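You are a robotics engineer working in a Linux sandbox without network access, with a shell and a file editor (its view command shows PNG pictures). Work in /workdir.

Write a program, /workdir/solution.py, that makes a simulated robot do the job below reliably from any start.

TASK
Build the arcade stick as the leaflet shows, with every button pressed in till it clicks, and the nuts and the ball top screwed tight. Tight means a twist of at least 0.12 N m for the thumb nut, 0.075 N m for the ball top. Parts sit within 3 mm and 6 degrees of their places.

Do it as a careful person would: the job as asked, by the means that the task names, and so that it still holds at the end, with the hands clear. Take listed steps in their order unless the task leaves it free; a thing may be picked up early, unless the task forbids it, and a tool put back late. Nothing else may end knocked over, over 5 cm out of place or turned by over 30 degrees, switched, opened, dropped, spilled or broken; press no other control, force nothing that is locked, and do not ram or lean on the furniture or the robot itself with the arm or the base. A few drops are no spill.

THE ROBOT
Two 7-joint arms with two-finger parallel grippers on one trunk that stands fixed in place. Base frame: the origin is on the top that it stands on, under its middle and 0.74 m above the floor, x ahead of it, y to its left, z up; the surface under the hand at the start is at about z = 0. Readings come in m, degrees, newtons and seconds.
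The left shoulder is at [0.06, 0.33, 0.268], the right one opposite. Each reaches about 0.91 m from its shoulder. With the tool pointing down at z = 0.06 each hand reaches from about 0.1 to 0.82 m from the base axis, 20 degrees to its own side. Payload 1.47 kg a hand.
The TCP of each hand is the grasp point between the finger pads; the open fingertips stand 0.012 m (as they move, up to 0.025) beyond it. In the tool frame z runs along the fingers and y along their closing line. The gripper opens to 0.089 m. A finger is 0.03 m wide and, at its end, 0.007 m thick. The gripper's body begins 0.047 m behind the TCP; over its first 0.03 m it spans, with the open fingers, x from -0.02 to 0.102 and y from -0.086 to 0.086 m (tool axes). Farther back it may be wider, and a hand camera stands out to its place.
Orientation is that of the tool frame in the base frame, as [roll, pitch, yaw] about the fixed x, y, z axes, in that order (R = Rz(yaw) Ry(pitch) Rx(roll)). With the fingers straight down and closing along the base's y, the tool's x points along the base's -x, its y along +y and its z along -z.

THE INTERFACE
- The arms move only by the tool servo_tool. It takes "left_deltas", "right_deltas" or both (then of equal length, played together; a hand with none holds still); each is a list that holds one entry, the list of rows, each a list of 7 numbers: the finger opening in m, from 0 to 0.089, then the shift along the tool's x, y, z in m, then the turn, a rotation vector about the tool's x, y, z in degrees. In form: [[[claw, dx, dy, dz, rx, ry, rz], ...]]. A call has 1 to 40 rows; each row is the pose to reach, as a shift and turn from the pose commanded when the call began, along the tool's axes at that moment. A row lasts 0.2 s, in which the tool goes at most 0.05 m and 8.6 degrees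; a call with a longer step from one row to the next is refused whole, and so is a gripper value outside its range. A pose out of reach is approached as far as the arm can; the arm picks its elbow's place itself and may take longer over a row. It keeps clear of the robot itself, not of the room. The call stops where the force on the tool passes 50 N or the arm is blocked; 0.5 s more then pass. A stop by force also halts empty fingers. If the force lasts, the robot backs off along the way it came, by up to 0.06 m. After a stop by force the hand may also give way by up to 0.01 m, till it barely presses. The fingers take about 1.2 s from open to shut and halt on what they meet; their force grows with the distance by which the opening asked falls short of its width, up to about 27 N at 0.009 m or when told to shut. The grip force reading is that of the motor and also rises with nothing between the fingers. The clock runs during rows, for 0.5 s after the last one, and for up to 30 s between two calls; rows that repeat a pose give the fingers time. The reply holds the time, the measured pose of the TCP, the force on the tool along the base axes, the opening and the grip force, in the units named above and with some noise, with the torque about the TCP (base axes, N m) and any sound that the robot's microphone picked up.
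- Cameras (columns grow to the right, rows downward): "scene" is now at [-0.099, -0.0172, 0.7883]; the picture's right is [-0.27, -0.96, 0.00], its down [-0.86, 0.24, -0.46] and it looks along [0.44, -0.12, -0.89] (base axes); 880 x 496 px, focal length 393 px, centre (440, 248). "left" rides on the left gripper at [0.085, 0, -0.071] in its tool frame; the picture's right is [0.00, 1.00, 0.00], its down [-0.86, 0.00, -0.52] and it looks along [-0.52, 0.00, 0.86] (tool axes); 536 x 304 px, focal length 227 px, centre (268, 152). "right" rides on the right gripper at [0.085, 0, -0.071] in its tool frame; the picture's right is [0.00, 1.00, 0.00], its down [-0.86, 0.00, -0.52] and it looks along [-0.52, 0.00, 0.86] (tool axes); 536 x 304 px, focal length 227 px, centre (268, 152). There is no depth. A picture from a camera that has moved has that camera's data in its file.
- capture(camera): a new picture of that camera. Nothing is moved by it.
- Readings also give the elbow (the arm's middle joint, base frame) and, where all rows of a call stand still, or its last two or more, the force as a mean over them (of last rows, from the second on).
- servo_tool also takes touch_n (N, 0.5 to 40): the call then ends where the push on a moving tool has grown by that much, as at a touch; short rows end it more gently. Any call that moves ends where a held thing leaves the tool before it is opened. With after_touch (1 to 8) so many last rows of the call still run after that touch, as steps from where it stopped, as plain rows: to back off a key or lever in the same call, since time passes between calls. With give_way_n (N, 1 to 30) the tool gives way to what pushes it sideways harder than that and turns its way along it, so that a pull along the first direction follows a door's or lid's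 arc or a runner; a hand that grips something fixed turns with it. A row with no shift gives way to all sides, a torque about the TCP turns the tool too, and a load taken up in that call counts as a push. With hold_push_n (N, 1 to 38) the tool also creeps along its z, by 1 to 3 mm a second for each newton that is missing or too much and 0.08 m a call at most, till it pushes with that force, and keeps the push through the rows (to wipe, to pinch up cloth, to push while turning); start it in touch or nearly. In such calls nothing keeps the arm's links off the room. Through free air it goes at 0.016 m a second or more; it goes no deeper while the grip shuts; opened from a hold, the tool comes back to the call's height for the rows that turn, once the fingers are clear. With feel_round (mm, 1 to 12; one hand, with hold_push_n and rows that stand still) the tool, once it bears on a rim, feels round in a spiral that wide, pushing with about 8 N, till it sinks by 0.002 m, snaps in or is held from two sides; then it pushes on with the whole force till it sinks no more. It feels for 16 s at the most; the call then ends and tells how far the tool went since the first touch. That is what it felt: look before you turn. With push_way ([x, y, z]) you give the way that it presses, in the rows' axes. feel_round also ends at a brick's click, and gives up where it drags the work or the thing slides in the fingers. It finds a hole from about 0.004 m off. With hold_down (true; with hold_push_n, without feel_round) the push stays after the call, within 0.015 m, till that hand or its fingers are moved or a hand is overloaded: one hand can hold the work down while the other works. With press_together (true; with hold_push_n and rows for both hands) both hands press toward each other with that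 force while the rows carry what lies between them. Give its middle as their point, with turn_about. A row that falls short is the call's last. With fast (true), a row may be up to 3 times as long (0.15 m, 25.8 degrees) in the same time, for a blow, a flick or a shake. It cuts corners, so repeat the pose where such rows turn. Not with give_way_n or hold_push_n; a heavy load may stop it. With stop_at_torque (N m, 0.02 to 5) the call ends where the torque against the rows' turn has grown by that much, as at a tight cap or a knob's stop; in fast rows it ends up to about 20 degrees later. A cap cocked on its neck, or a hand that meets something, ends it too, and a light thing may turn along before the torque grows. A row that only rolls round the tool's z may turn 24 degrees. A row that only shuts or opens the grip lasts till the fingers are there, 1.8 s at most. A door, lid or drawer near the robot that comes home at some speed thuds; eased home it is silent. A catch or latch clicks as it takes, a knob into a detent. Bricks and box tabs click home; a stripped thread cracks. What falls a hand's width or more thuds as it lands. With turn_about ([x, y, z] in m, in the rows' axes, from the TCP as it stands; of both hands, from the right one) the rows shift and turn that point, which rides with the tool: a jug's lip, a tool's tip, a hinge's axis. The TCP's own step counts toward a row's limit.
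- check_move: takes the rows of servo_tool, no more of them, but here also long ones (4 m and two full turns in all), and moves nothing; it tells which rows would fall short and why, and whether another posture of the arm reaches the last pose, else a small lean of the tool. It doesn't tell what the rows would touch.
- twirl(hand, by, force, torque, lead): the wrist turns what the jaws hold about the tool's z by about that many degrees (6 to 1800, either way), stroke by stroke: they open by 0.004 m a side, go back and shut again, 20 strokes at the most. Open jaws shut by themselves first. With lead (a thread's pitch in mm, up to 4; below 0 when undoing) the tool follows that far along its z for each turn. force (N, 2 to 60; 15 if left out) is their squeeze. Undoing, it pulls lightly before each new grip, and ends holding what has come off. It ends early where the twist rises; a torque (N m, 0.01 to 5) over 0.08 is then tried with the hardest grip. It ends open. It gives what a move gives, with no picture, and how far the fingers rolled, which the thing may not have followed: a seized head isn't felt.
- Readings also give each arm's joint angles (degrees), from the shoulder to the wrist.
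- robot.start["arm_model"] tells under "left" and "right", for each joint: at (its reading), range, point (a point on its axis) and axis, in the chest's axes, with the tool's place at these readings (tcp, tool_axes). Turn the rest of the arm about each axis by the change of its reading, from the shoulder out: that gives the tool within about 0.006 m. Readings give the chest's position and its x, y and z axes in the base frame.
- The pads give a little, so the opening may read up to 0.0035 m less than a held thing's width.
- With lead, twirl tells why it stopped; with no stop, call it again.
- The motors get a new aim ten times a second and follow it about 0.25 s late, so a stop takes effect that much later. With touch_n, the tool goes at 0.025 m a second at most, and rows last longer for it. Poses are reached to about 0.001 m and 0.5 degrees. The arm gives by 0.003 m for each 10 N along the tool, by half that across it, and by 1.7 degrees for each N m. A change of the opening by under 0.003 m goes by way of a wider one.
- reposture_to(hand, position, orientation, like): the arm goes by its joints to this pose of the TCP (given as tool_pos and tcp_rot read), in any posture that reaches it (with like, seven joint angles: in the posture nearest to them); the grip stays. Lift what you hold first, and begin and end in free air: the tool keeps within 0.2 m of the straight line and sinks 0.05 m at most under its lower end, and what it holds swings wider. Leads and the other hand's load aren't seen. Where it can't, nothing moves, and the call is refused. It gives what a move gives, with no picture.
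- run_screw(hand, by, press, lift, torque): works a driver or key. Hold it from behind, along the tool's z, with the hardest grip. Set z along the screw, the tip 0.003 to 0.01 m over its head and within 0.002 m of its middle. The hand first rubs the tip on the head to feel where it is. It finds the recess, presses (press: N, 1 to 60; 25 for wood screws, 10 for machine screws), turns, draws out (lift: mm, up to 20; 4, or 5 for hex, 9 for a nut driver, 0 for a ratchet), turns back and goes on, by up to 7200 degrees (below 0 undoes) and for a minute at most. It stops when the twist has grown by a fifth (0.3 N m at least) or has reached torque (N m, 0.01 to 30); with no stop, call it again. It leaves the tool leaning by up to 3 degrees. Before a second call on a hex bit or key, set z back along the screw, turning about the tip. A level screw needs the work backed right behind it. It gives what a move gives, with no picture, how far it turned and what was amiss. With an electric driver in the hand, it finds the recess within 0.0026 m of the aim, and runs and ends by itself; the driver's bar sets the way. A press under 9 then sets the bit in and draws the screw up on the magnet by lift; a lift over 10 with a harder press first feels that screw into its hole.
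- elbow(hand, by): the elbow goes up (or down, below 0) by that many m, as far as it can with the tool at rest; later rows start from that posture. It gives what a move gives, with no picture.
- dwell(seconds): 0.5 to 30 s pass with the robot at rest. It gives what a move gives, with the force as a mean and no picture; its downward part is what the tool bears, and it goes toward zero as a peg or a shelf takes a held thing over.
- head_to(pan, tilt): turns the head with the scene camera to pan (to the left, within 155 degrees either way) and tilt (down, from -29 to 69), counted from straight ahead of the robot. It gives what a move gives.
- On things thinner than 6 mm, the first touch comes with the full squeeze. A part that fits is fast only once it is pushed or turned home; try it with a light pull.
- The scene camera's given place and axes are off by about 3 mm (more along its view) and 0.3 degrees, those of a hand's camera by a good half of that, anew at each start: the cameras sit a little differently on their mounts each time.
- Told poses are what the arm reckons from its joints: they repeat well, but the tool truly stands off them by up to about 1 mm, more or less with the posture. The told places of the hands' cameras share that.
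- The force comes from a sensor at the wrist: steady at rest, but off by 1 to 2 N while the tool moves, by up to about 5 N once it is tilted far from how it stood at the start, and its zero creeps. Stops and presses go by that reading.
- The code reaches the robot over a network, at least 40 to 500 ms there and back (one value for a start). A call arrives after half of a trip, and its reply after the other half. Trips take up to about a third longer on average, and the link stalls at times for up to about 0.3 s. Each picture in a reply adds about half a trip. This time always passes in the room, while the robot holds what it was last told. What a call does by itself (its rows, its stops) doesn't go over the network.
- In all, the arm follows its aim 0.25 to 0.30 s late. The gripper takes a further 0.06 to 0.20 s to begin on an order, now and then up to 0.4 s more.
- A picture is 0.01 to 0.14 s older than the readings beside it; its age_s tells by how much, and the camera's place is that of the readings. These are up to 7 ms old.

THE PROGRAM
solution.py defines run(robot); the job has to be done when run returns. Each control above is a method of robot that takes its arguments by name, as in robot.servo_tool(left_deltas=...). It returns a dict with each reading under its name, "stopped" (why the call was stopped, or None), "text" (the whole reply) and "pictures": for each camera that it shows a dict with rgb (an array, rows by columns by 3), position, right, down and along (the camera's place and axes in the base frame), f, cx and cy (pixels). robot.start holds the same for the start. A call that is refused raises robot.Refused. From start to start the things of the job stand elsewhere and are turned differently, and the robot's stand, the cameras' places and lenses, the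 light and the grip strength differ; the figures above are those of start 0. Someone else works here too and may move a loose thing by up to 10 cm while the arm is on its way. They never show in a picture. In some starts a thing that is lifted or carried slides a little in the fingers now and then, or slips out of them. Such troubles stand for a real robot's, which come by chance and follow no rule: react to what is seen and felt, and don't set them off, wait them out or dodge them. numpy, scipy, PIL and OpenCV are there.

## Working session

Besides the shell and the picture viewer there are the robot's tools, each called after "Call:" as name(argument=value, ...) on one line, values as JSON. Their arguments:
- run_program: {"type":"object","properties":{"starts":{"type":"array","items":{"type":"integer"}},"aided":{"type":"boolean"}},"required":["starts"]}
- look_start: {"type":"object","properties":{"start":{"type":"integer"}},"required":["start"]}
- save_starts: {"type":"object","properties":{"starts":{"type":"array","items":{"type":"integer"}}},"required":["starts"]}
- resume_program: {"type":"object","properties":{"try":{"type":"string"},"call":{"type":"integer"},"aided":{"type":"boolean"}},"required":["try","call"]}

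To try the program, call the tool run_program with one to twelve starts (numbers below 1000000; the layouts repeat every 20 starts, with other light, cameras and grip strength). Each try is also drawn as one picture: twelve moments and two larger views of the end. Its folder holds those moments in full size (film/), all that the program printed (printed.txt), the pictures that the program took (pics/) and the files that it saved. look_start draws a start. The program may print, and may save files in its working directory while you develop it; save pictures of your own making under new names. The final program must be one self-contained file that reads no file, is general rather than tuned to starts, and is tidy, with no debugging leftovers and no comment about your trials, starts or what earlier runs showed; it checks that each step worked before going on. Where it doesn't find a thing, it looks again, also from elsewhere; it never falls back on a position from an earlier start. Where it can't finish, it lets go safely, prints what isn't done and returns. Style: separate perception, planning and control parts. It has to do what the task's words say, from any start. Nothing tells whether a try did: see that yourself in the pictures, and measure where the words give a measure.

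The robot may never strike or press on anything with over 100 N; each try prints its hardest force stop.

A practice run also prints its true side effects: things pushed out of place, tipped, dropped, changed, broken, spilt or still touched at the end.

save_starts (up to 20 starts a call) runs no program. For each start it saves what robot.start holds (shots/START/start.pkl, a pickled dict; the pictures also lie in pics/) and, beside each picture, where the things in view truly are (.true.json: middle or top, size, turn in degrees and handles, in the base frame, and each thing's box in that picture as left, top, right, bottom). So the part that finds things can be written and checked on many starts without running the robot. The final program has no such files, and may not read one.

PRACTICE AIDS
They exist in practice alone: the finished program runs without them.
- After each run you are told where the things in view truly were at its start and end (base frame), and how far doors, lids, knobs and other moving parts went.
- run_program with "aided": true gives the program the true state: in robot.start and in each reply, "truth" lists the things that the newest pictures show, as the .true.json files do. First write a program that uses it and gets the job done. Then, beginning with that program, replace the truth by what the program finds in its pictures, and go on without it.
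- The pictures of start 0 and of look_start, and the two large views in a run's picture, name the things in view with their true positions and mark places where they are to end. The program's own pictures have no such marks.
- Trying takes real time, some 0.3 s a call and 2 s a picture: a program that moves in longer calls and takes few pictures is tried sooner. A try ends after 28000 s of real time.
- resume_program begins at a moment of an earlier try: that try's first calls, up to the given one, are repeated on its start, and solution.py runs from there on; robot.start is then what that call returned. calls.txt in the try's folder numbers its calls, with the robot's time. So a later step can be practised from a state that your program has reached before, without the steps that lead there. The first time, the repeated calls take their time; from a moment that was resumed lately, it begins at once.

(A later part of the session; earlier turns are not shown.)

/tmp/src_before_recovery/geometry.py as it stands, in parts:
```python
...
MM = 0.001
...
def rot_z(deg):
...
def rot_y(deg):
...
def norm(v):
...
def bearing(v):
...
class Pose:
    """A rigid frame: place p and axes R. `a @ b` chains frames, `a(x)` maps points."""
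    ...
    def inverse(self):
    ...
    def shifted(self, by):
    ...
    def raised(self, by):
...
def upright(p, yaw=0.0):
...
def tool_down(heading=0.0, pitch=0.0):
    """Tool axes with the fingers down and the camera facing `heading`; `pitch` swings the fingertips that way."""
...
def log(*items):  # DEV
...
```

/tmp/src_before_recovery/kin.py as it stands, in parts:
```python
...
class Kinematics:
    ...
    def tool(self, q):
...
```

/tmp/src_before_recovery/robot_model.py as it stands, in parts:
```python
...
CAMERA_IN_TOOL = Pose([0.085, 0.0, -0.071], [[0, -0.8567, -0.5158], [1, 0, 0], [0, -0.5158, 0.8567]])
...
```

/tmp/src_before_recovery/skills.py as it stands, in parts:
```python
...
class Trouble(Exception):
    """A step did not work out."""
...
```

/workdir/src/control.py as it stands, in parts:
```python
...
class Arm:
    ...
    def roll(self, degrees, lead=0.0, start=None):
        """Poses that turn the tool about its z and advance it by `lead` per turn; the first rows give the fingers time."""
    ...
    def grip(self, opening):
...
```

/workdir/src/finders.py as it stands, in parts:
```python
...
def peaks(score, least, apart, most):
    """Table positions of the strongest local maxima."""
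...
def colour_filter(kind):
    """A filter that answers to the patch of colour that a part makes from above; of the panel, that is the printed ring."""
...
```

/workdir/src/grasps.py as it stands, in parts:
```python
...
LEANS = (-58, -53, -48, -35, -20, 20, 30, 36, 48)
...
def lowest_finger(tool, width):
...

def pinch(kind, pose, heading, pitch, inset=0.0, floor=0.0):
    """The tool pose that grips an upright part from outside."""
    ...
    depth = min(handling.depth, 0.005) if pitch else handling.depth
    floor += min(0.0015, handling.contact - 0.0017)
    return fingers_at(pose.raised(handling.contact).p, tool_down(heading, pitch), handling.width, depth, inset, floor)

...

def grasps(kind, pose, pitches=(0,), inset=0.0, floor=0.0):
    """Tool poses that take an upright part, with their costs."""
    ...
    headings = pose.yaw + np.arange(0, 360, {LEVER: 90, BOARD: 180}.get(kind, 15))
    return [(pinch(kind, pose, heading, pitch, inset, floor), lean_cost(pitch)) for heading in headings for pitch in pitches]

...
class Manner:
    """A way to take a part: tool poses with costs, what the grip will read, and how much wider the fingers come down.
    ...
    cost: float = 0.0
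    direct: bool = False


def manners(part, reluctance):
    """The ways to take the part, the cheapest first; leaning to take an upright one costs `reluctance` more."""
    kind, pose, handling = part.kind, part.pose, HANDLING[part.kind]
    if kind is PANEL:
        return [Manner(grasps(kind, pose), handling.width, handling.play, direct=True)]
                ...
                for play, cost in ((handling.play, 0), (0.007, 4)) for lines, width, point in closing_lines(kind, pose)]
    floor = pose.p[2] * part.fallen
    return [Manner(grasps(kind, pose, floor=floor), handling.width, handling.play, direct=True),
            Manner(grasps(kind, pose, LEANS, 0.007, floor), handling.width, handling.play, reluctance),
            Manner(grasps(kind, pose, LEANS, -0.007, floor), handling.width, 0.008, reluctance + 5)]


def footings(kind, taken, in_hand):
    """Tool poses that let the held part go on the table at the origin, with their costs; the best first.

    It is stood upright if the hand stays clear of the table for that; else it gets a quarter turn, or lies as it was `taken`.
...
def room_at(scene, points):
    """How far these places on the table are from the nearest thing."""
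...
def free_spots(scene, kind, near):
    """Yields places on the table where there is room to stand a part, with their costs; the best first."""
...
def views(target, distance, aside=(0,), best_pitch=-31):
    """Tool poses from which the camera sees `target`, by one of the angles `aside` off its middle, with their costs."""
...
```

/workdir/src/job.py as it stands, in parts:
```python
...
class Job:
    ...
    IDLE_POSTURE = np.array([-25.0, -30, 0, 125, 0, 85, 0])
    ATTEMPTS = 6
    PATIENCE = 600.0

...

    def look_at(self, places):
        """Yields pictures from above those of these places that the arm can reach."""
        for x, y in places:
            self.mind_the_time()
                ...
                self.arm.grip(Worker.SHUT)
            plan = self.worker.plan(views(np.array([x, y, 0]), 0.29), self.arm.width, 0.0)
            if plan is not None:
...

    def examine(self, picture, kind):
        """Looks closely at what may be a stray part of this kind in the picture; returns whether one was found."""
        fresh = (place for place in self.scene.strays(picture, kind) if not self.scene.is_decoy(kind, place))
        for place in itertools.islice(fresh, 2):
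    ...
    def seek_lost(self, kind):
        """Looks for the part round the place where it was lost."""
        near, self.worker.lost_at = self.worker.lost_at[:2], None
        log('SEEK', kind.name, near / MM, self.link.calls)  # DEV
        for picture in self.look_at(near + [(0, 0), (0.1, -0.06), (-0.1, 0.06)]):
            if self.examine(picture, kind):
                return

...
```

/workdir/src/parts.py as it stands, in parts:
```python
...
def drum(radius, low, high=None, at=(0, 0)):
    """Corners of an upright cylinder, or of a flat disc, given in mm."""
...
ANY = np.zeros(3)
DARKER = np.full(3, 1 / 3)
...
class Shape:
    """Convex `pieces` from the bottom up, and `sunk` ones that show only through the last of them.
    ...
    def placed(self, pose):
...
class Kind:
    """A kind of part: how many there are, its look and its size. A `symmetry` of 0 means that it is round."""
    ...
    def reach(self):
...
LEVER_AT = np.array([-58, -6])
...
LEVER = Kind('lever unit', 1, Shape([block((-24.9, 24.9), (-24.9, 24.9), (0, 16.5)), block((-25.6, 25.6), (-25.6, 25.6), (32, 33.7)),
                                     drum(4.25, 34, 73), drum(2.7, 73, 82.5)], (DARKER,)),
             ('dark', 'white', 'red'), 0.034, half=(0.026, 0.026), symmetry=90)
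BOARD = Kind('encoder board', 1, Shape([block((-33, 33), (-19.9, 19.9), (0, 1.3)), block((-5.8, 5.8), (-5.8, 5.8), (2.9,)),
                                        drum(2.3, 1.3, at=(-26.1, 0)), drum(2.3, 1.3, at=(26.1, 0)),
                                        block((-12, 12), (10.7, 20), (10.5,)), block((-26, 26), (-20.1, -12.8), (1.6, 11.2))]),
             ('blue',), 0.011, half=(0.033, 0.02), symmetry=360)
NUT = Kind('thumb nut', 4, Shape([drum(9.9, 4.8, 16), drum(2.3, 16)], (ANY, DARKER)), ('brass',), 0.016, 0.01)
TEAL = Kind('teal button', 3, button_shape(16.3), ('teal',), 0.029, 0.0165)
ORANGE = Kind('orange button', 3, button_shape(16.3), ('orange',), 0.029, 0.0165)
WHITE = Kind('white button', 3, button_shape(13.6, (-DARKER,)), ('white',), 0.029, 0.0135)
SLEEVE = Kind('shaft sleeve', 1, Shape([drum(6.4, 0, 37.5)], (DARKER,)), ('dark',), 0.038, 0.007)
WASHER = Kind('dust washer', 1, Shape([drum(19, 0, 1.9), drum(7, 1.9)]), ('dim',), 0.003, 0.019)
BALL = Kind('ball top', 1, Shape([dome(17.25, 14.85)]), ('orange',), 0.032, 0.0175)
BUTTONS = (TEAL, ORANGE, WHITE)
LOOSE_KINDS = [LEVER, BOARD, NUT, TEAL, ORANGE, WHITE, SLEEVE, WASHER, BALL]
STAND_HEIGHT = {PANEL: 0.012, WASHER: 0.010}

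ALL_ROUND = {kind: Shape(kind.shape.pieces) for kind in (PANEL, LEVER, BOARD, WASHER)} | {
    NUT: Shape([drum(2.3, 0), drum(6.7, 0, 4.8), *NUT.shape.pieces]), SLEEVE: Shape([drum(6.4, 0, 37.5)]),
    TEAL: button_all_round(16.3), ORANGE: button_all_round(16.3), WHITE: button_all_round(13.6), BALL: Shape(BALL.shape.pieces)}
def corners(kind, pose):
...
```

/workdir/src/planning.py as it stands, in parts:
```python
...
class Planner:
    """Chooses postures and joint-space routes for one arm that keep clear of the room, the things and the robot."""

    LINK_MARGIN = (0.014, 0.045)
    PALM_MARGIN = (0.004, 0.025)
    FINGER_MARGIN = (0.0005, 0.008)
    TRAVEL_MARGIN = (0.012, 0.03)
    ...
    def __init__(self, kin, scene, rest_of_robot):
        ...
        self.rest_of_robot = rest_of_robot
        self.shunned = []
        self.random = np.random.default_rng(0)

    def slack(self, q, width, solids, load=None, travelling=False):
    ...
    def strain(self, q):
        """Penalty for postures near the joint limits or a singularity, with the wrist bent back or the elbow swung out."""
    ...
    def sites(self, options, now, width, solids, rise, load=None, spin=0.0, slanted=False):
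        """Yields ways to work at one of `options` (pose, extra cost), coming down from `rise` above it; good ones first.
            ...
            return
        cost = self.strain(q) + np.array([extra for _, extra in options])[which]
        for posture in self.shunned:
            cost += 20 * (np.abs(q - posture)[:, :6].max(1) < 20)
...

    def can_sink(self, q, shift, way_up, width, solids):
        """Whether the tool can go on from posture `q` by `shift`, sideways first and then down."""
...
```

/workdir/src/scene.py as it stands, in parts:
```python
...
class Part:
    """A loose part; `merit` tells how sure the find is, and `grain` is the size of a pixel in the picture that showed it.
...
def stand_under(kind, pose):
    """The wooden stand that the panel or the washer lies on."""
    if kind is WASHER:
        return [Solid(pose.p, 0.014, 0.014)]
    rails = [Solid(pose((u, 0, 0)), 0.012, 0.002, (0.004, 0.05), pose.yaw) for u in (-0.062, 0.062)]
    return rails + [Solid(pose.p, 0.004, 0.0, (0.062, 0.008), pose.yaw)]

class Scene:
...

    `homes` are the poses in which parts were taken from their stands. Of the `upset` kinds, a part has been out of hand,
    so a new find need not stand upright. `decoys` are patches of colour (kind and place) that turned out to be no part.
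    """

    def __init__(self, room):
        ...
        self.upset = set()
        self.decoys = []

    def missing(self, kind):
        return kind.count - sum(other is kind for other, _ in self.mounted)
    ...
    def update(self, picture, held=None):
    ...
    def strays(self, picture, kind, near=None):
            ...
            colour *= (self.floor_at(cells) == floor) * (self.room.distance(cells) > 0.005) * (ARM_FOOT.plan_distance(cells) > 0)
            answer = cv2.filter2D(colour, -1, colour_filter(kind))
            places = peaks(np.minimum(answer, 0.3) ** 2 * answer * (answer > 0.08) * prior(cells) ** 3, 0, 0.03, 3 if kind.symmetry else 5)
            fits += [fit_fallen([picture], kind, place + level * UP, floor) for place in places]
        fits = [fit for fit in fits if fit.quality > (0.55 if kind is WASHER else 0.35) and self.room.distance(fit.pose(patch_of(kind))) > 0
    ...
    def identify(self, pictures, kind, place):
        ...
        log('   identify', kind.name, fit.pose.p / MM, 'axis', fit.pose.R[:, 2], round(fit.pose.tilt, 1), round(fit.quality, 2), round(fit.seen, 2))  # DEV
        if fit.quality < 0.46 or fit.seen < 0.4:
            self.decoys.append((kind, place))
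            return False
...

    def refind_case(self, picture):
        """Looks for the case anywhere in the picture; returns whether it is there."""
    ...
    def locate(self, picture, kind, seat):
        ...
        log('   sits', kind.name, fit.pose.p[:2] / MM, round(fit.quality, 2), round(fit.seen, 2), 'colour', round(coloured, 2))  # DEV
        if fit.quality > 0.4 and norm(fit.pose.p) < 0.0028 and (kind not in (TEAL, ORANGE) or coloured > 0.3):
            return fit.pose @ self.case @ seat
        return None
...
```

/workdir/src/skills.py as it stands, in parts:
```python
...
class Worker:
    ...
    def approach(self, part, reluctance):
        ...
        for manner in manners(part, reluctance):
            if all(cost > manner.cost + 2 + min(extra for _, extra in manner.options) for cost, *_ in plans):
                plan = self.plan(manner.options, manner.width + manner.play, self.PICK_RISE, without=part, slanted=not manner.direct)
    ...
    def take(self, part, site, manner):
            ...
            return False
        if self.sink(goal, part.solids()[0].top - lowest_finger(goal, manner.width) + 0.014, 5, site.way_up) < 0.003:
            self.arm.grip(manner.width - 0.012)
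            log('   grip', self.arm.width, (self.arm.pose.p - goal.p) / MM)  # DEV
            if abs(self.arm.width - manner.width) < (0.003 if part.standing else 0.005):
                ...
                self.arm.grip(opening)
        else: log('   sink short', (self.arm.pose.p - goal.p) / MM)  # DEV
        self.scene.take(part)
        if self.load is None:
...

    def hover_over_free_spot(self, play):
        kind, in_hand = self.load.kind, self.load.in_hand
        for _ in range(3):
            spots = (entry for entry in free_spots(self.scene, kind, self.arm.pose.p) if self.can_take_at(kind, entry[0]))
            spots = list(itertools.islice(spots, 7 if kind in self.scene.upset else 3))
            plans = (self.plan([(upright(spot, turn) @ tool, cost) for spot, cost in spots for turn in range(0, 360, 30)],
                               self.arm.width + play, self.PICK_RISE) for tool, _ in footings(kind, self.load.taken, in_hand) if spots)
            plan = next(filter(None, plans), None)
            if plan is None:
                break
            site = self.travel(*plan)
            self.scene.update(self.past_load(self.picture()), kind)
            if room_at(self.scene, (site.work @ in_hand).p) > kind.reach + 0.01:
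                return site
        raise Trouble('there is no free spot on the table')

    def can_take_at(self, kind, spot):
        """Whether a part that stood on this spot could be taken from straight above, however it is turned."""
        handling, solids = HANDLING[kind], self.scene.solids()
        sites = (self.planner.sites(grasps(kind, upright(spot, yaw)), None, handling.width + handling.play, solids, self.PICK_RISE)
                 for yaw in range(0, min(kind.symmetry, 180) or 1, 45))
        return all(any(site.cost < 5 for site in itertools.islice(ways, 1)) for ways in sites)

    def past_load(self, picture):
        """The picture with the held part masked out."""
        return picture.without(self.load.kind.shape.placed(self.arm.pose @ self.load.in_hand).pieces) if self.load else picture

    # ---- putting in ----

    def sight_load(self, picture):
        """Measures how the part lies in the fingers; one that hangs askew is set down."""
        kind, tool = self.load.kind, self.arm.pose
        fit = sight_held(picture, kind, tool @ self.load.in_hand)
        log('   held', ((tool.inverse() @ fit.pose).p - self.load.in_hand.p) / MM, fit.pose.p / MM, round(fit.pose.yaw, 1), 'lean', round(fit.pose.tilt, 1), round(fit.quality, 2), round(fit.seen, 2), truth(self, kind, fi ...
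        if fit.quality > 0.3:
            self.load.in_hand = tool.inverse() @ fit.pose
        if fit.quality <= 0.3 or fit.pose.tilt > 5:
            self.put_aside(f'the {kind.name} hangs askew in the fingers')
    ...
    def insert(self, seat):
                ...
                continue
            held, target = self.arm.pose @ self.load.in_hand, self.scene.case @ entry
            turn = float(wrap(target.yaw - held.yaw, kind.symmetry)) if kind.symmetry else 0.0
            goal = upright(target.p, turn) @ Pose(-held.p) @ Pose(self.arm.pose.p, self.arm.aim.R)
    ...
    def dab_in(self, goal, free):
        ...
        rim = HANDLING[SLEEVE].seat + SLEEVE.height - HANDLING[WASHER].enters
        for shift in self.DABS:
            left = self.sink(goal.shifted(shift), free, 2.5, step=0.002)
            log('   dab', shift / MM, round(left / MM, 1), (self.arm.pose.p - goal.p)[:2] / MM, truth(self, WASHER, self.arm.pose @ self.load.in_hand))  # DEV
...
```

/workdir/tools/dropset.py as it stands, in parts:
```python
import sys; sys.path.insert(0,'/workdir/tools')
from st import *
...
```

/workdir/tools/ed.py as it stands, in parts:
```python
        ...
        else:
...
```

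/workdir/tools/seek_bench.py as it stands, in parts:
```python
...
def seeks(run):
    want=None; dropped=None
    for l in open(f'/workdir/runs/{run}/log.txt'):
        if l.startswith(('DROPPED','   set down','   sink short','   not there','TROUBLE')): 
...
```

View /workdir/view/m.png

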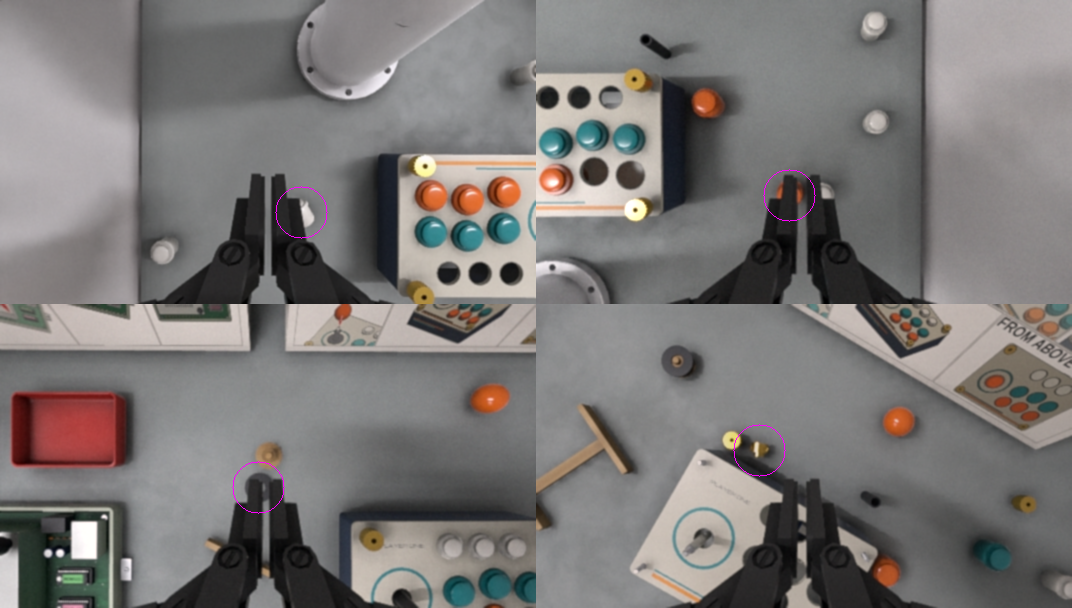

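```bash
cd /workdir; grep -n -A22 -m1 "^SEEK thumb" runs/036_start89/log.txt | cut -c1-200 | sed -E 's/np.float64\(([^)]*)\)/\1/g' | head -14; cat > /tmp/a.py <<'E'
import sys; sys.path.insert(0,'/workdir/tools')
from dropset import *
ims=[]; S=sorted(states('036_start89')); i=S.index(283)
for n in S[i+1:i+7]:
    p=get('036_start89',n); ims.append(crop(p,(.365,-.318,.009),100,3)); print(n,p.eye/MM)
save(ims,3)
E
python3 /tmp/a.py
```

```text
161:SEEK thumb nut [ 385.58 -366.54] 279
162-  picture 283 537.2 [ 354.5 -384.4  185. ] [-14. -50. -11. 171.  24.  41. -69.]
163-   strays thumb nut [(371, -325, 0, 1, 0.59, 1.0)]
164-  picture 287 544.6 [ 371.6 -306.3  108.2] [  9. -19.  -5. 158.  -2.  41. -84.]
165-  picture 290 550.1 [ 389.6 -324.6  108.1] [  8. -16.  -7. 155.  -3.  41.   3.]
166-  picture 293 555.3 [ 371.5 -342.7  108.1] [  7. -20. -10. 158.  -5.  41.  92.]
167-   identify thumb nut [ 357.74 -321.85    7.49] axis [0.9  0.44 0.02] 88.9 0.42 1.0
168-  picture 297 564.3 [ 449.8 -426.8  185.2] [ -8. -26.  -6. 161.  19.  15. -32.]
169-   strays thumb nut [(371, -324, 4, 48, 0.47, 1.0)]
170-  picture 302 572.3 [ 321.2 -306.4  184.8] [  79.  -32.  -68.  134.  -18.   91. -153.]
171-   strays thumb nut []
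172- approach thumb nut [ 471.71 -634.45    0.  ]  0 2.0 0.0195 0.014
173-  picture 306 578.3 [ 472.  -634.8  123.5] [ 103.  -20. -136.  116.  -18.   51. -144.]
174-   seen [ 474.61 -638.05    0.  ] 0.0 1.09 TRUE [474, -637, 8] yaw -52.0 tilt 0 z [0.0, 0.016]
287 [ 373.7  -220.56  180.33]
290 [ 476.86 -326.41  179.31]
293 [ 370.3  -429.45  179.92]
297 [ 487.   -429.01  291.5 ]
302 [ 284.9  -304.69  290.9 ]
306 [ 430.97 -559.05  195.12]
```

View /workdir/view/m.png

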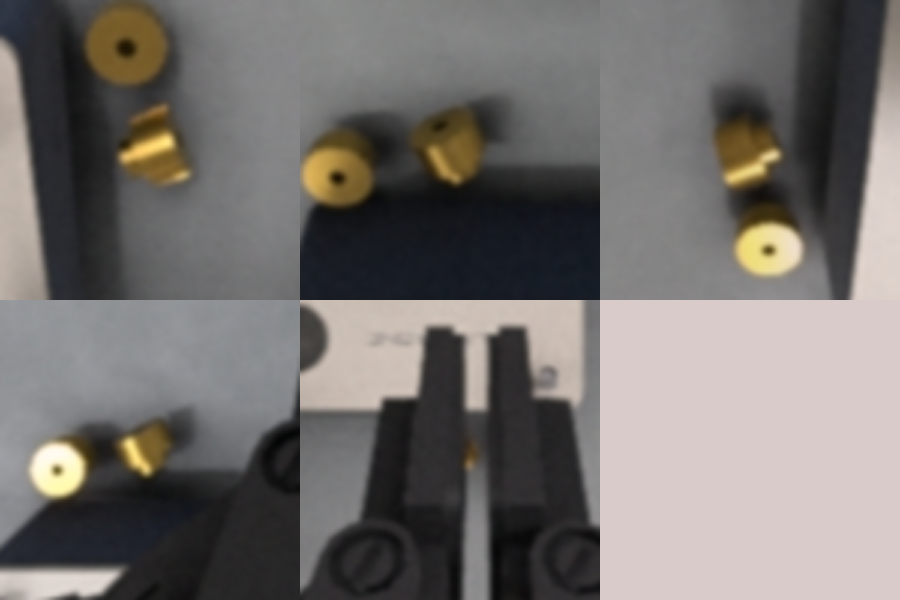

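```bash
cd /workdir; cat > /tmp/a.py <<'E'
import sys; sys.path.insert(0,'/workdir/tools')
from st import *
p=get('036_start90',996); P=planner(p); sc=p.scene; print(sc.room.wall_y, sc.case.p)
for kind,tilt in ((WHITE,84),(NUT,57),(TEAL,180),(SLEEVE,90),(LEVER,90),(BOARD,180),(WASHER,180)):
    R=rot_y(tilt); pose=Pose((0.3,-.6,0),R); pose=pose.raised(-corners(kind,pose)[:,2].min())
    for m in manners(Part(kind,pose,2,.001,True),3)[:2]:
        o=sorted(m.options,key=lambda o:o[1])
        print(kind.name,tilt,m.width,m.play,[(round(180-t.tilt),round(Pose(R=t.R).yaw),round(c,1),round((footings(kind,t,t.inverse()@pose)[0][0]@t.inverse()@pose).tilt)) for t,c in o[:7]])
kind=WHITE
solids=[s for s in sc.solids() if s.top>.04]
for x in (.14,.25,.35,.44):
  for y in (-.62,-.53,-.2,0):
    row=[]; t0=time.time()
    for yaw in range(0,360,30):
        pose=Pose((x,y,0),rot_z(yaw)@rot_y(84)); pose=pose.raised(-corners(kind,pose)[:,2].min())
        m=manners(Part(kind,pose,2,.001,True),3)[0]
        s=next(P.sites([o for o in m.options if o[1]<12],None,m.width+m.play,solids,.095,slanted=True),None)
        row.append('%3.0f'%s.cost if s else '  -')
    print(x,y,*row,round(time.time()-t0,1))
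E
python3 /tmp/a.py
```

```text
-0.7959878188688675 [ 0.27 -0.38  0.  ]
white button 84 0.0268 0.014 [(30, 0, 3.8, 0), (36, 0, 4.0, 0), (48, 0, 4.4, 0), (48, 180, 5.4, 0), (53, 180, 5.6, 0), (58, 180, 5.7, 0), (0, 0, 16.8, 84)]
white button 84 0.029 0.014 [(0, -90, 16.8, 84), (0, 90, 16.8, 84), (20, -90, 18.8, 84), (20, 90, 18.8, 84), (20, -90, 19.8, 84), (30, -90, 19.8, 84), (20, 90, 19.8, 84)]
thumb nut 57 0.0195 0.014 [(0, 0, np.float64(2.9), 0), (36, 0, np.float64(3.2), 0), (30, 0, np.float64(3.4), 0), (48, 0, 3.5, 0), (20, 0, np.float64(3.6), 0), (35, 180, np.float64(4.3), 0), (48, 180, 4.5, 0)]
thumb nut 57 0.0195 0.007 [(0, 0, np.float64(2.9), 0), (36, 0, np.float64(3.2), 0), (30, 0, np.float64(3.4), 0), (48, 0, 3.5, 0), (20, 0, np.float64(3.6), 0), (35, 180, np.float64(4.3), 0), (48, 180, 4.5, 0)]
teal button 180 0.0328 0.014 [(36, 90, np.float64(22.6), 90), (36, 120, np.float64(22.6), 90), (36, 105, np.float64(22.6), 90), (36, 45, np.float64(22.6), 90), (36, 30, np.float64(22.6), 90), (36, 0, np.float64(22.6), 90), (36, -90, np.float64(22.6), 90)]
teal button 180 0.0328 0.007 [(36, 90, np.float64(22.6), 90), (36, 120, np.float64(22.6), 90), (36, 105, np.float64(22.6), 90), (36, 45, np.float64(22.6), 90), (36, 30, np.float64(22.6), 90), (36, 0, np.float64(22.6), 90), (36, -90, np.float64(22.6), 90)]
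shaft sleeve 90 0.0136 0.014 [(36, 0, 4.2, 0), (48, 0, 4.6, 0), (53, 180, 5.8, 0), (58, 180, 5.9, 0), (48, 180, np.float64(7.0), 0), (0, 0, 18.0, 90), (0, 180, 18.0, 90)]
shaft sleeve 90 0.038 0.014 [(0, -90, 18.0, 90), (0, 90, 18.0, 90), (20, -90, 20.0, 90), (20, 90, 20.0, 90), (20, -90, 21.0, 90), (20, 90, 21.0, 90), (30, -90, 21.0, 90)]
lever unit 90 0.052 0.014 [(36, 0, 4.2, 0), (48, 0, 4.6, 0), (53, 180, 5.8, 0), (58, 180, 5.9, 0), (36, 0, 7.2, 0), (48, 180, np.float64(7.3), 0), (48, 0, 7.6, 0)]
lever unit 90 0.052 0.007 [(36, 0, 4.2, 0), (48, 0, 4.6, 0), (53, 180, 5.8, 0), (58, 180, 5.9, 0), (36, 0, 7.2, 0), (48, 180, np.float64(7.3), 0), (48, 0, 7.6, 0)]
encoder board 180 0.066 0.014 [(36, 90, np.float64(22.3), 90), (36, -90, np.float64(22.4), 90), (48, 90, 22.6, 90), (48, -90, 22.6, 90), (53, -90, np.float64(23.9), 90), (58, 90, 23.9, 90), (58, -90, 23.9, 90)]
encoder board 180 0.04 0.014 [(36, 0, 22.2, 90), (36, 180, 22.2, 90), (48, 0, 22.6, 90), (48, 180, 22.6, 90), (48, 180, 23.6, 90), (48, 0, 23.6, 90), (53, 0, 23.8, 90)]
dust washer 180 0.0375 0.014 [(36, -30, 22.2, 90), (36, -120, 22.2, 90), (36, -45, 22.2, 90), (36, 120, 22.2, 90), (36, -105, 22.2, 90), (36, -150, 22.2, 90), (36, 30, 22.2, 90)]
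dust washer 180 0.0375 0.007 [(36, -30, 22.2, 90), (36, -120, 22.2, 90), (36, -45, 22.2, 90), (36, 120, 22.2, 90), (36, -105, 22.2, 90), (36, -150, 22.2, 90), (36, 30, 22.2, 90)]
0.14 -0.62   4   5   -  12  11   8   5   4   -   -   -   4 1.1
0.14 -0.53   -   -   -   -   -  14   7   4   5   4   4   6 1.1
0.14 -0.2   4   4   4   6   -   5   -   -   -   -   -   - 1.0
0.14 0   -   -   -   -   -   -   -   -   -   -   -   - 0.7
0.25 -0.62   4   4   -   -   -  10   6   4   -   -   -   4 1.1
0.25 -0.53   -   -   -   -   -   -   -   4   4   5   4   4 1.1
0.25 -0.2   4   4   4   6   4   4  36   -   -   -   -   9 1.1
0.25 0   -   -   -   -   -   -   -   -   -   -   -   - 0.7
0.35 -0.62   4   4   4   -   -   5   4   4   -   -   -   4 1.1
0.35 -0.53   4   5   -   -   -   -   -   5   4   4   4   4 1.2
0.35 -0.2   4   4   4   6   4   4  12   -   -   -   -   4 1.2
0.35 0   -   -   -   -   -   -   -   -   -   -   -   - 0.8
0.44 -0.62   -   -   4   5  12   5   4   4   -   -   -   - 1.0
0.44 -0.53   -   -   4   4  12   -   6   4   4   4   4   - 1.2
0.44 -0.2   8   -   4   6   5   4   5   -   -   4   4  10 1.2
0.44 0   -   -   -   -   -   -   -   -   -   -   -   - 0.7
```

```bash
cd /workdir; python3 - <<'E'
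import sys; sys.path.insert(0,'/workdir/tools')
from ed import edit
edit('scene.py',[('''            answer = cv2.filter2D(colour, -1, colour_filter(kind))
            places = peaks(np.minimum(answer, 0.3) ** 2 * answer * (answer > 0.08) * prior(cells) ** 3, 0, 0.03, 3 if kind.symmetry else 5)
''','''            answer = np.minimum(cv2.filter2D(colour, -1, colour_filter(kind)), 0.5)
            places = peaks(answer * (answer > 0.08) * prior(cells), 0, 0.03, 3 if kind.symmetry else 5)
'''),
('''        if fit.quality < 0.46 or fit.seen < 0.4:
''','''        vivid = kind in VIVID and all(colour_share(picture, ALL_ROUND[kind], fit.pose, kind.colours) > 0.6 for picture in pictures)
        if fit.quality < (0.33 if vivid else 0.46) or fit.seen < 0.4:
''')])
edit('parts.py',[("BUTTONS = (TEAL, ORANGE, WHITE)\n","BUTTONS = (TEAL, ORANGE, WHITE)\nVIVID = (NUT, TEAL, ORANGE, BALL)\n")])
E
sed -i 's/answer = np.minimum(cv2.filter2D(colour, -1, colour_filter(kind)), 0.5)/answer = cv2.filter2D(colour, -1, colour_filter(kind))/' src/scene.py
cat > /tmp/a.py <<'E'
import sys; sys.path.insert(0,'/workdir/tools')
from dropset import *
ims=[]
for run in ('034_start81','035_start84','031_start75','034_start83'):
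    S=states(run)
    for name in ('shaft sleeve','dust washer','ball top'):
        n=[n for n in sorted(S) if S[n]['load'] and S[n]['load'][0]==name]
        if not n: ims.append(ims[0]*0); continue
        p=get(run,n[0]); ims.append(crop(p,p.scene.case((-.058,-.006,.10)),150,2.2))
save(ims,6)
E
python3 /tmp/a.py
```

```text
(no output)
```

View /workdir/view/m.png

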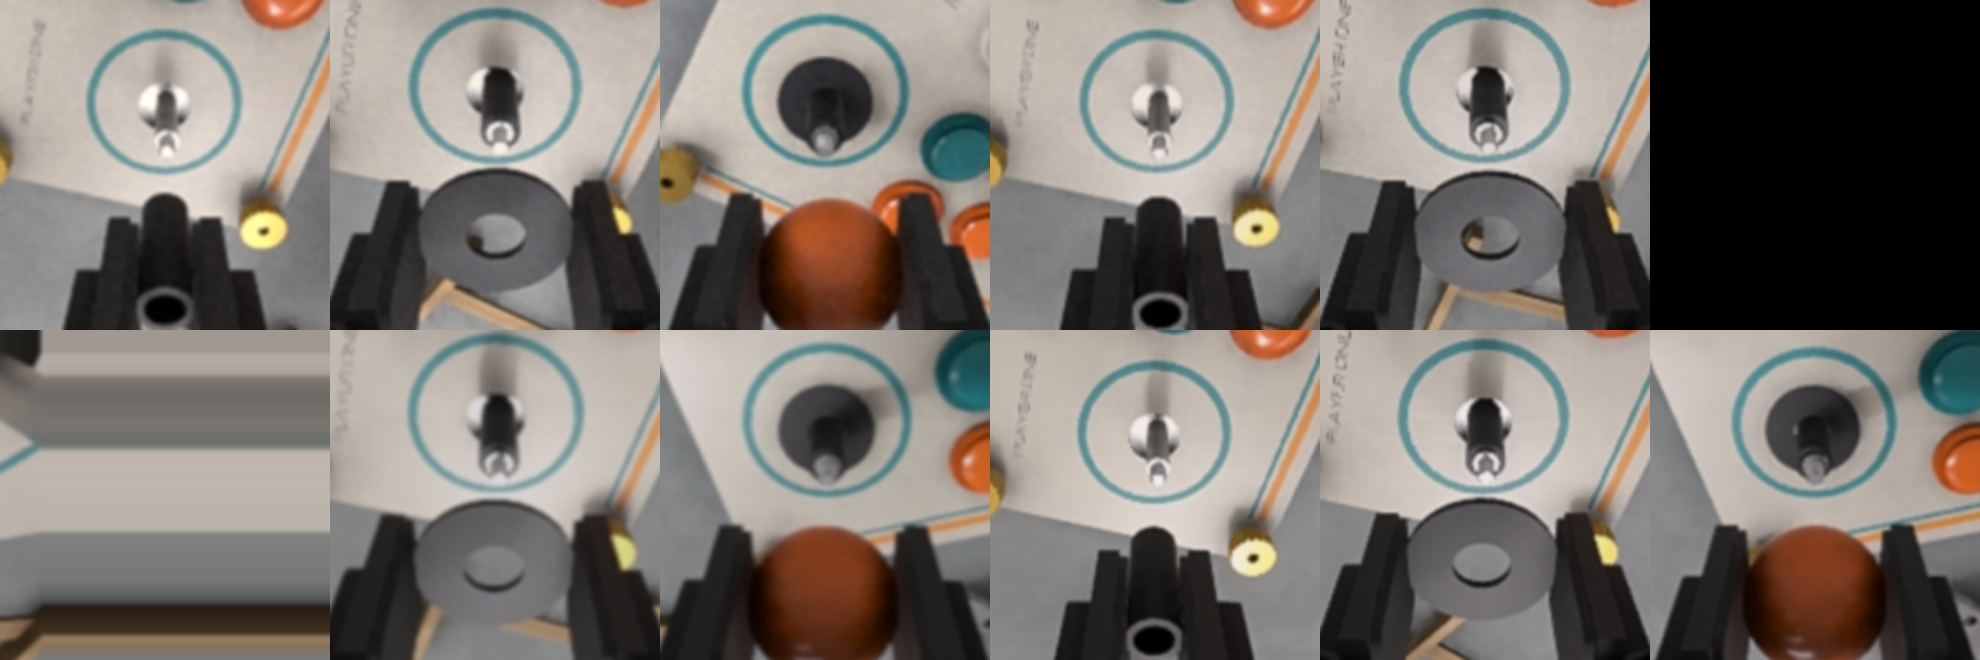

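```bash
cd /workdir; cat > /tmp/a.py <<'E'
import sys; sys.path.insert(0,'/workdir/tools')
from dropset import *
import scene as S_; S_.log=lambda *a:None
import finders as F_; F_.log=lambda *a:None
import re
ims=[]
for run in ('034_start81','034_start82','034_start83','035_start84','035_start85','035_start86','035_start87','031_start65','031_start75'):
    S=states(run); text=open(f'/workdir/runs/{run}/log.txt').read()
    for name in ('shaft sleeve','dust washer','ball top'):
        n=[n for n in sorted(S) if S[n]['load'] and S[n]['load'][0]==name]
        if not n: continue
        seg=text[text.index('STEP '+name):]; seg=seg[:seg.index('sits')+60] if 'sits' in seg else seg
        m=re.search(r'hover .*\n(?:.*\n)*?  picture (\d+)',seg)
        p=get(run,int(m.group(1))); sc=p.scene; k=p.load.kind
        pp=p.without(k.shape.placed(p.tool@p.load.in_hand).pieces); sc.track_case(pp)
        at=sc.case@Pose(np.r_[LEVER_AT*MM,0])
        pieces=[drum(4.25,56,81)] if name=='shaft sleeve' else [drum(6.4,56,79.5),drum(4.25,81)]
        shape=Shape(pieces+[drum(2.7,81,90.5)],(ANY if name=='shaft sleeve' else DARKER,))
        st=search([pp],shape,at,.003,.0005)
        f=refine([pp],shape,st,SLIDE,(1.5,1.5))
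        T=[t for t in p.truth if t['name'].endswith('lever unit')]
        went=re.search(r'first touch: (\[.*?\])',seg); left=re.findall(r'left (\S+) (\[.*?\])',seg)
        print(run[4:],name[:6],'off',(f.pose.p-at.p)[:2]/MM,round(f.quality,2),'true-at',T and (np.array(T[0]['centre'])-at.p)[:2]/MM,'cam',round(bearing(p.eye-at.p)),left[-1:],went and went.group(1))
        if run[-2:] in('81','84'):
            K=Kind('x',1,shape,(),0); ims.append(draw(pp,[(K,f.pose,'')],6,300,False))
save(ims,5)
E
python3 /tmp/a.py
```

```text
start81 shaft  off [-0.76 -1.02] 0.41 true-at [-1.56  0.94] cam -75 [('36.8', '[0.44 0.53]')] [-0.003, 0.0, -0.0399]
start81 dust w off [-1.79 -0.32] 0.58 true-at [-1.46 -0.48] cam -75 [('25.3', '[ 0.69 -0.02]')] [-0.0037, -0.0012, -0.0254]
start81 ball t off [-0.61 -0.62] 0.45 true-at [-1.52 -0.63] cam 29 [('0.6', '[-0.46 -0.76]')] None
start82 shaft  off [-0.3  -0.56] 0.59 true-at [ 0.65 -1.91] cam 165 [('39.8', '[-0.35 -0.07]')] None
start82 dust w off [-0.29 -0.01] 0.48 true-at [-0.19 -0.87] cam 179 [('-1.0', '[ 0.37 -0.18]')] None
start82 ball t off [-0.43 -0.08] 0.51 true-at [-0.66 -0.8 ] cam -15 [('5.6', '[0.75 0.48]')] None
start83 shaft  off [-0.76 -2.38] 0.41 true-at [-1.59 -1.57] cam -74 [('37.1', '[ 1.19 -0.1 ]')] [-0.0022, 0.0013, -0.0399]
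start83 dust w off [-0.72  0.07] 0.58 true-at [-0.66 -0.94] cam -74 [('25.3', '[0.81 0.13]')] [-0.0009, -0.0006, -0.0252]
start83 ball t off [ 0.24 -0.05] 0.53 true-at [-0.55 -0.78] cam -14 [('0.3', '[-0.22 -0.13]')] None
start84 shaft  off [-0.91 -0.15] 0.5 true-at [0.29 0.28] cam -75 [('40.0', '[ 1.   -0.12]')] [-0.002, -0.001, -0.04]
start84 dust w off [-1.3   0.22] 0.59 true-at [-0.61  0.11] cam -75 [('25.3', '[0.9  0.31]')] [-0.0023, 0.0002, -0.0058]
start85 shaft  off [ 0.56 -1.23] 0.43 true-at [ 0.86 -0.83] cam -75 [('39.6', '[0.45 0.76]')] [0.0001, -0.0017, -0.0399]
start85 dust w off [0.16 0.02] 0.59 true-at [ 0.73 -0.91] cam -75 [('-0.4', '[-0.53 -0.22]')] None
start85 ball t off [ 0.9  -0.09] 0.52 true-at [ 0.78 -0.74] cam 0 [('1.0', '[ 0.11 -0.05]')] None
start86 shaft  off [ 0.52 -0.9 ] 0.4 true-at [0.24 0.13] cam -60 [('-0.1', '[ 0.29 -0.21]')] None
start86 dust w off [0.38 0.24] 0.59 true-at [0.25 0.17] cam -61 [('25.0', '[-0.48 -0.1 ]')] None
start86 ball t off [ 0.19 -0.04] 0.46 true-at [0.13 0.1 ] cam -16 [('0.6', '[-0.06 -0.59]')] None
start87 shaft  off [0.41 0.22] 0.56 true-at [ 1.94 -0.04] cam -165 [('0.2', '[0.53 0.17]')] None
start87 dust w off [1.89 0.66] 0.42 true-at [ 1.17 -0.06] cam -164 [('-0.5', '[0.37 0.3 ]')] None
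start87 ball t off [-0.35  2.33] 0.41 true-at [ 0.83 -0.6 ] cam 76 [('0.3', '[0.71 0.69]')] None
start65 shaft  off [-1.02  2.14] 0.36 true-at [-0.44  0.11] cam -75 [('33.6', '[0.59 0.98]')] [-0.0008, 0.0, -0.009]
start65 dust w off [-0.32  0.11] 0.56 true-at [-0.43 -0.76] cam -75 [('24.7', '[-0.16  0.12]')] None
start65 ball t off [ 0.23 -0.15] 0.49 true-at [-0.58 -0.94] cam 0 [('0.3', '[-0.02 -0.36]')] None
start75 shaft  off [-1.14 -0.65] 0.45 true-at [-0.92 -0.31] cam -91 [('36.8', '[0.45 0.59]')] [-0.0024, 0.0019, -0.0401]
start75 dust w off [-1.21  0.38] 0.59 true-at [-0.99 -0.14] cam -76 [('25.1', '[ 0.35 -0.48]')] [-0.0016, -0.0031, -0.026]
start75 ball t off [-0.42 -0.14] 0.51 true-at [-1.14 -0.95] cam -16 [('5.5', '[ 0.54 -0.46]')] None
```

View /workdir/view/m.png

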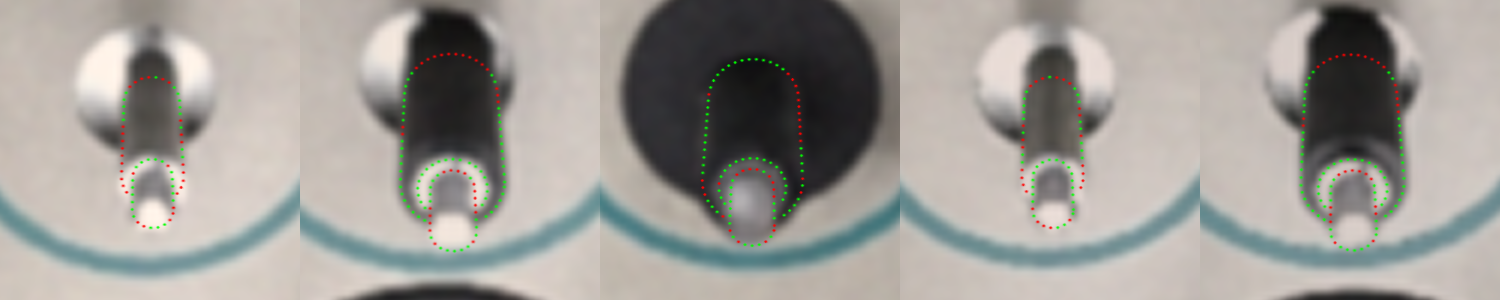

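```bash
cd /workdir; python3 - <<'E'
import sys; sys.path.insert(0,'/workdir/tools')
from ed import edit
edit('parts.py',[("ALL_ROUND = {","SLEEVED_SHAFT = Shape([drum(6.4, 56, 79.5), drum(4.25, 81), drum(2.7, 81, 90.5)], (DARKER,))\n\nALL_ROUND = {")])
edit('scene.py',[
('''    `homes` are the poses in which parts were taken from their stands. Of the `upset` kinds, a part has been out of hand,
    so a new find need not stand upright. `decoys` are patches of colour (kind and place) that turned out to be no part.
''','''    `homes` are the poses in which parts were taken from their stands. Of the `upset` kinds, a part has been out of hand,
    so a new find need not stand upright. `decoys` are patches of colour (kind and place) that turned out to be no part.
    `shaft_shift` is how far the lever's shaft stands off its place, in the case's axes.
'''),
("        self.decoys = []\n","        self.decoys = []\n        self.shaft_shift = np.zeros(3)\n"),
('''    def refind_case(self''','''    def track_shaft(self, picture):
        """Measures where the shaft with its sleeve stands; the lever unit has some play in its brackets."""
        place = self.case @ Pose(np.r_[LEVER_AT * MM, 0])
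        fit = refine([picture], SLEEVED_SHAFT, search([picture], SLEEVED_SHAFT, place, 0.003, 0.0005), SLIDE, (1.5, 1.5))
        log('   shaft', (fit.pose.p - place.p) / MM, round(fit.quality, 2))  # DEV
        if fit.quality > 0.38:
            self.shaft_shift = place.inverse()(fit.pose.p)

    def refind_case(self'''),
('''        if fit.quality > 0.4 and norm(fit.pose.p) < 0.0028 and (kind not in (TEAL, ORANGE) or coloured > 0.3):
''','''        play = 0.004 if kind in (SLEEVE, WASHER, BALL) else 0.0028
        if fit.quality > 0.4 and norm(fit.pose.p) < play and (kind not in (TEAL, ORANGE) or coloured > 0.3):
''')])
edit('grasps.py',[("floor += min(0.0015, handling.contact - 0.0017)","floor += min(0.0015, handling.contact - 0.003)"),
('''    floor = pose.p[2] * part.fallen
    return [Manner(grasps(kind, pose, floor=floor), handling.width, handling.play, direct=True),
            Manner(grasps(kind, pose, LEANS, 0.007, floor), handling.width, handling.play, reluctance),
            Manner(grasps(kind, pose, LEANS, -0.007, floor), handling.width, 0.008, reluctance + 5)]
''','''    floor = pose.p[2] * part.fallen
    ways = [Manner(grasps(kind, pose, floor=floor), handling.width, handling.play, direct=True),
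            Manner(grasps(kind, pose, LEANS, 0.007, floor), handling.width, handling.play, reluctance),
            Manner(grasps(kind, pose, LEANS, -0.007, floor), handling.width, 0.008, reluctance + 5)]
    if kind is BOARD:
        lengthwise = grasps(kind, pose @ upright((0, 0, 0), 90), (0, *LEANS), 0.007, floor, 2 * kind.half[0])
        ways.append(Manner(lengthwise, 2 * kind.half[0], 0.01, reluctance + 5))
    return ways
'''),
('''def pinch(kind, pose, heading, pitch, inset=0.0, floor=0.0):''','''def pinch(kind, pose, heading, pitch, inset=0.0, floor=0.0, width=None):'''),
('''tool_down(heading, pitch), handling.width, depth, inset, floor)''','''tool_down(heading, pitch), width or handling.width, depth, inset, floor)'''),
('''def grasps(kind, pose, pitches=(0,), inset=0.0, floor=0.0):''','''def grasps(kind, pose, pitches=(0,), inset=0.0, floor=0.0, width=None):'''),
('''pinch(kind, pose, heading, pitch, inset, floor), lean''','''pinch(kind, pose, heading, pitch, inset, floor, width), lean'''),
])
edit('planning.py',[
('''    """Chooses postures and joint-space routes for one arm that keep clear of the room, the things and the robot."""
''','''    """Chooses postures and joint-space routes for one arm that keep clear of the room, the things and the robot.

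    It avoids the `shunned` postures, where the arm was held up, and the `bumped` tool poses, where the hand met something unseen.
    """
'''),
("        self.shunned = []\n","        self.shunned = []\n        self.bumped = []\n"),
('''        cost = self.strain(q) + np.array([extra for _, extra in options])[which]
''','''        cost = self.strain(q) + np.array([extra + 12 * self._bumps_at(pose) for pose, extra in options])[which]
'''),
('''    def can_sink(self''','''    def _bumps_at(self, tool):
        return sum(norm(tool.p - other.p) < 0.015 and abs(tool.R[:, 1] @ other.R[:, 1]) > 0.8 for other in self.bumped)

    def can_sink(self''')])
edit('skills.py',[
('''        if self.sink(goal, part.solids()[0].top - lowest_finger(goal, manner.width) + 0.014, 5, site.way_up) < 0.003:
            self.arm.grip(manner.width - 0.012)
''','''        if self.sink(goal, part.solids()[0].top - lowest_finger(goal, manner.width) + 0.014, 5, site.way_up) > 0.003:
            log('   sink short', (self.arm.pose.p - goal.p) / MM)  # DEV
            self.planner.bumped.append(goal)
        else:
            self.arm.grip(manner.width - 0.012)
'''),
('''        else: log('   sink short', (self.arm.pose.p - goal.p) / MM)  # DEV
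''',''),
(('''    def hover_over_free_spot(self, play):''','''    def past_load(self'''),'''    def hover_over_free_spot(self, play):
        kind, in_hand = self.load.kind, self.load.in_hand
        for _ in range(3):
            plans = (self.plan(options, self.arm.width + play, self.PICK_RISE)
                     for tool, _ in footings(kind, self.load.taken, in_hand) for options in self.handy_places(tool))
            plan = next(filter(None, plans), None)
            if plan is None:
                break
            site = self.travel(*plan)
            self.scene.update(self.past_load(self.picture()), kind)
            if room_at(self.scene, (site.work @ in_hand).p) > kind.reach + 0.01:
                return site
        raise Trouble('there is no free spot on the table')

    def handy_places(self, footing):
        """Yields batches of tool poses that leave the part on free spots, turned so that it is easy to take again."""
        kind, in_hand, options = self.load.kind, self.load.in_hand, []
        turns = np.arange(0, 360, 30)
        spots = itertools.islice(free_spots(self.scene, kind, self.arm.pose.p), 16)
        for count, (spot, cost) in enumerate(spots, 1):
            tools = [upright(spot, turn) @ footing for turn in turns]
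            parts = [Part(kind, tool @ in_hand, 2.0, 0.001) for tool in tools]
            efforts = np.array([self.effort(part) for part in parts] if parts[0].turn_shows else [self.effort(parts[0])] * len(turns))
            efforts = (np.roll(efforts, 1) + 2 * efforts + np.roll(efforts, -1)) / 4
            options += [(tool, cost + effort) for tool, effort in zip(tools, efforts) if effort < 5]
            if options and count % 4 == 0:
                yield options
                options = []

    def effort(self, part):
        """How much harder than at its best the part would be to take where it lies, up to a limit."""
        manner = min(manners(part, 20), key=lambda manner: manner.least_cost)
        best = [(tool, cost + manner.cost - manner.least_cost) for tool, cost in manner.options if cost + manner.cost < manner.least_cost + 4]
        sites = self.planner.sites(best, None, manner.width + manner.play, self.scene.solids(), self.PICK_RISE, slanted=not manner.direct)
        return min([12.0] + [site.cost for site in itertools.islice(sites, 1)])

'''),
('''            if all(cost > manner.cost + 2 + min(extra for _, extra in manner.options) for cost, *_ in plans):''','''            if all(cost > manner.least_cost + 2 for cost, *_ in plans):'''),
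('''            held, target = self.arm.pose @ self.load.in_hand, self.scene.case @ entry
''','''            if kind is WASHER:
                self.scene.track_shaft(self.past_load(picture))
            held, target = self.arm.pose @ self.load.in_hand, self.scene.case @ entry.shifted(self.scene.shaft_shift)
'''),
('''        for shift in self.DABS:
''','''        self.sink(goal.raised(rim + 0.004), free - rim - 0.004, 2.5)
        for shift in self.DABS:
''')])
edit('grasps.py',[('''    direct: bool = False

''','''    direct: bool = False

    @property
    def least_cost(self):
        return self.cost + min(cost for _, cost in self.options)

''')])
edit('job.py',[
('''    def look_at(self, places):
        """Yields pictures from above those of these places that the arm can reach."""
''','''    def look_at(self, places, distance=0.29, aside=0):
        """Yields pictures from above those of these places that the arm can reach."""
'''),
("views(np.array([x, y, 0]), 0.29)","views(np.array([x, y, 0]), distance, (aside,))"),
('''    def examine(self, picture, kind):''','''    def examine(self, picture, kind, near=None):'''),
("self.scene.strays(picture, kind) if","self.scene.strays(picture, kind, near) if"),
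('''        near, self.worker.lost_at = self.worker.lost_at[:2], None
        log('SEEK', kind.name, near / MM, self.link.calls)  # DEV
        for picture in self.look_at(near + [(0, 0), (0.1, -0.06), (-0.1, 0.06)]):
            if self.examine(picture, kind):
''','''        near, self.worker.lost_at = self.worker.lost_at, None
        log('SEEK', kind.name, near[:2] / MM, self.link.calls)  # DEV
        for picture in self.look_at(near[:2] + [(0, 0), (0.08, -0.08), (-0.08, 0.08)], 0.32, self.PAST_FINGERS):
            if self.examine(picture, kind, near):
'''),
("    ATTEMPTS = 6\n","    PAST_FINGERS = 13\n    ATTEMPTS = 6\n")])
E
cat > /tmp/a.py <<'E'
import sys; sys.path.insert(0,'/workdir/tools')
from st import *
t=views(np.array([.3,0,0]),.32,(13,))[1][0]; cam=t@CAMERA_IN_TOOL; print('target in cam',cam.inverse()((.3,0,0)))
print('fingertip',CAMERA_IN_TOOL.inverse()((0,0,.024)))
E
python3 /tmp/a.py
```

```text
target in cam [0.07 0.   0.31]
fingertip [0.   0.02 0.13]
```

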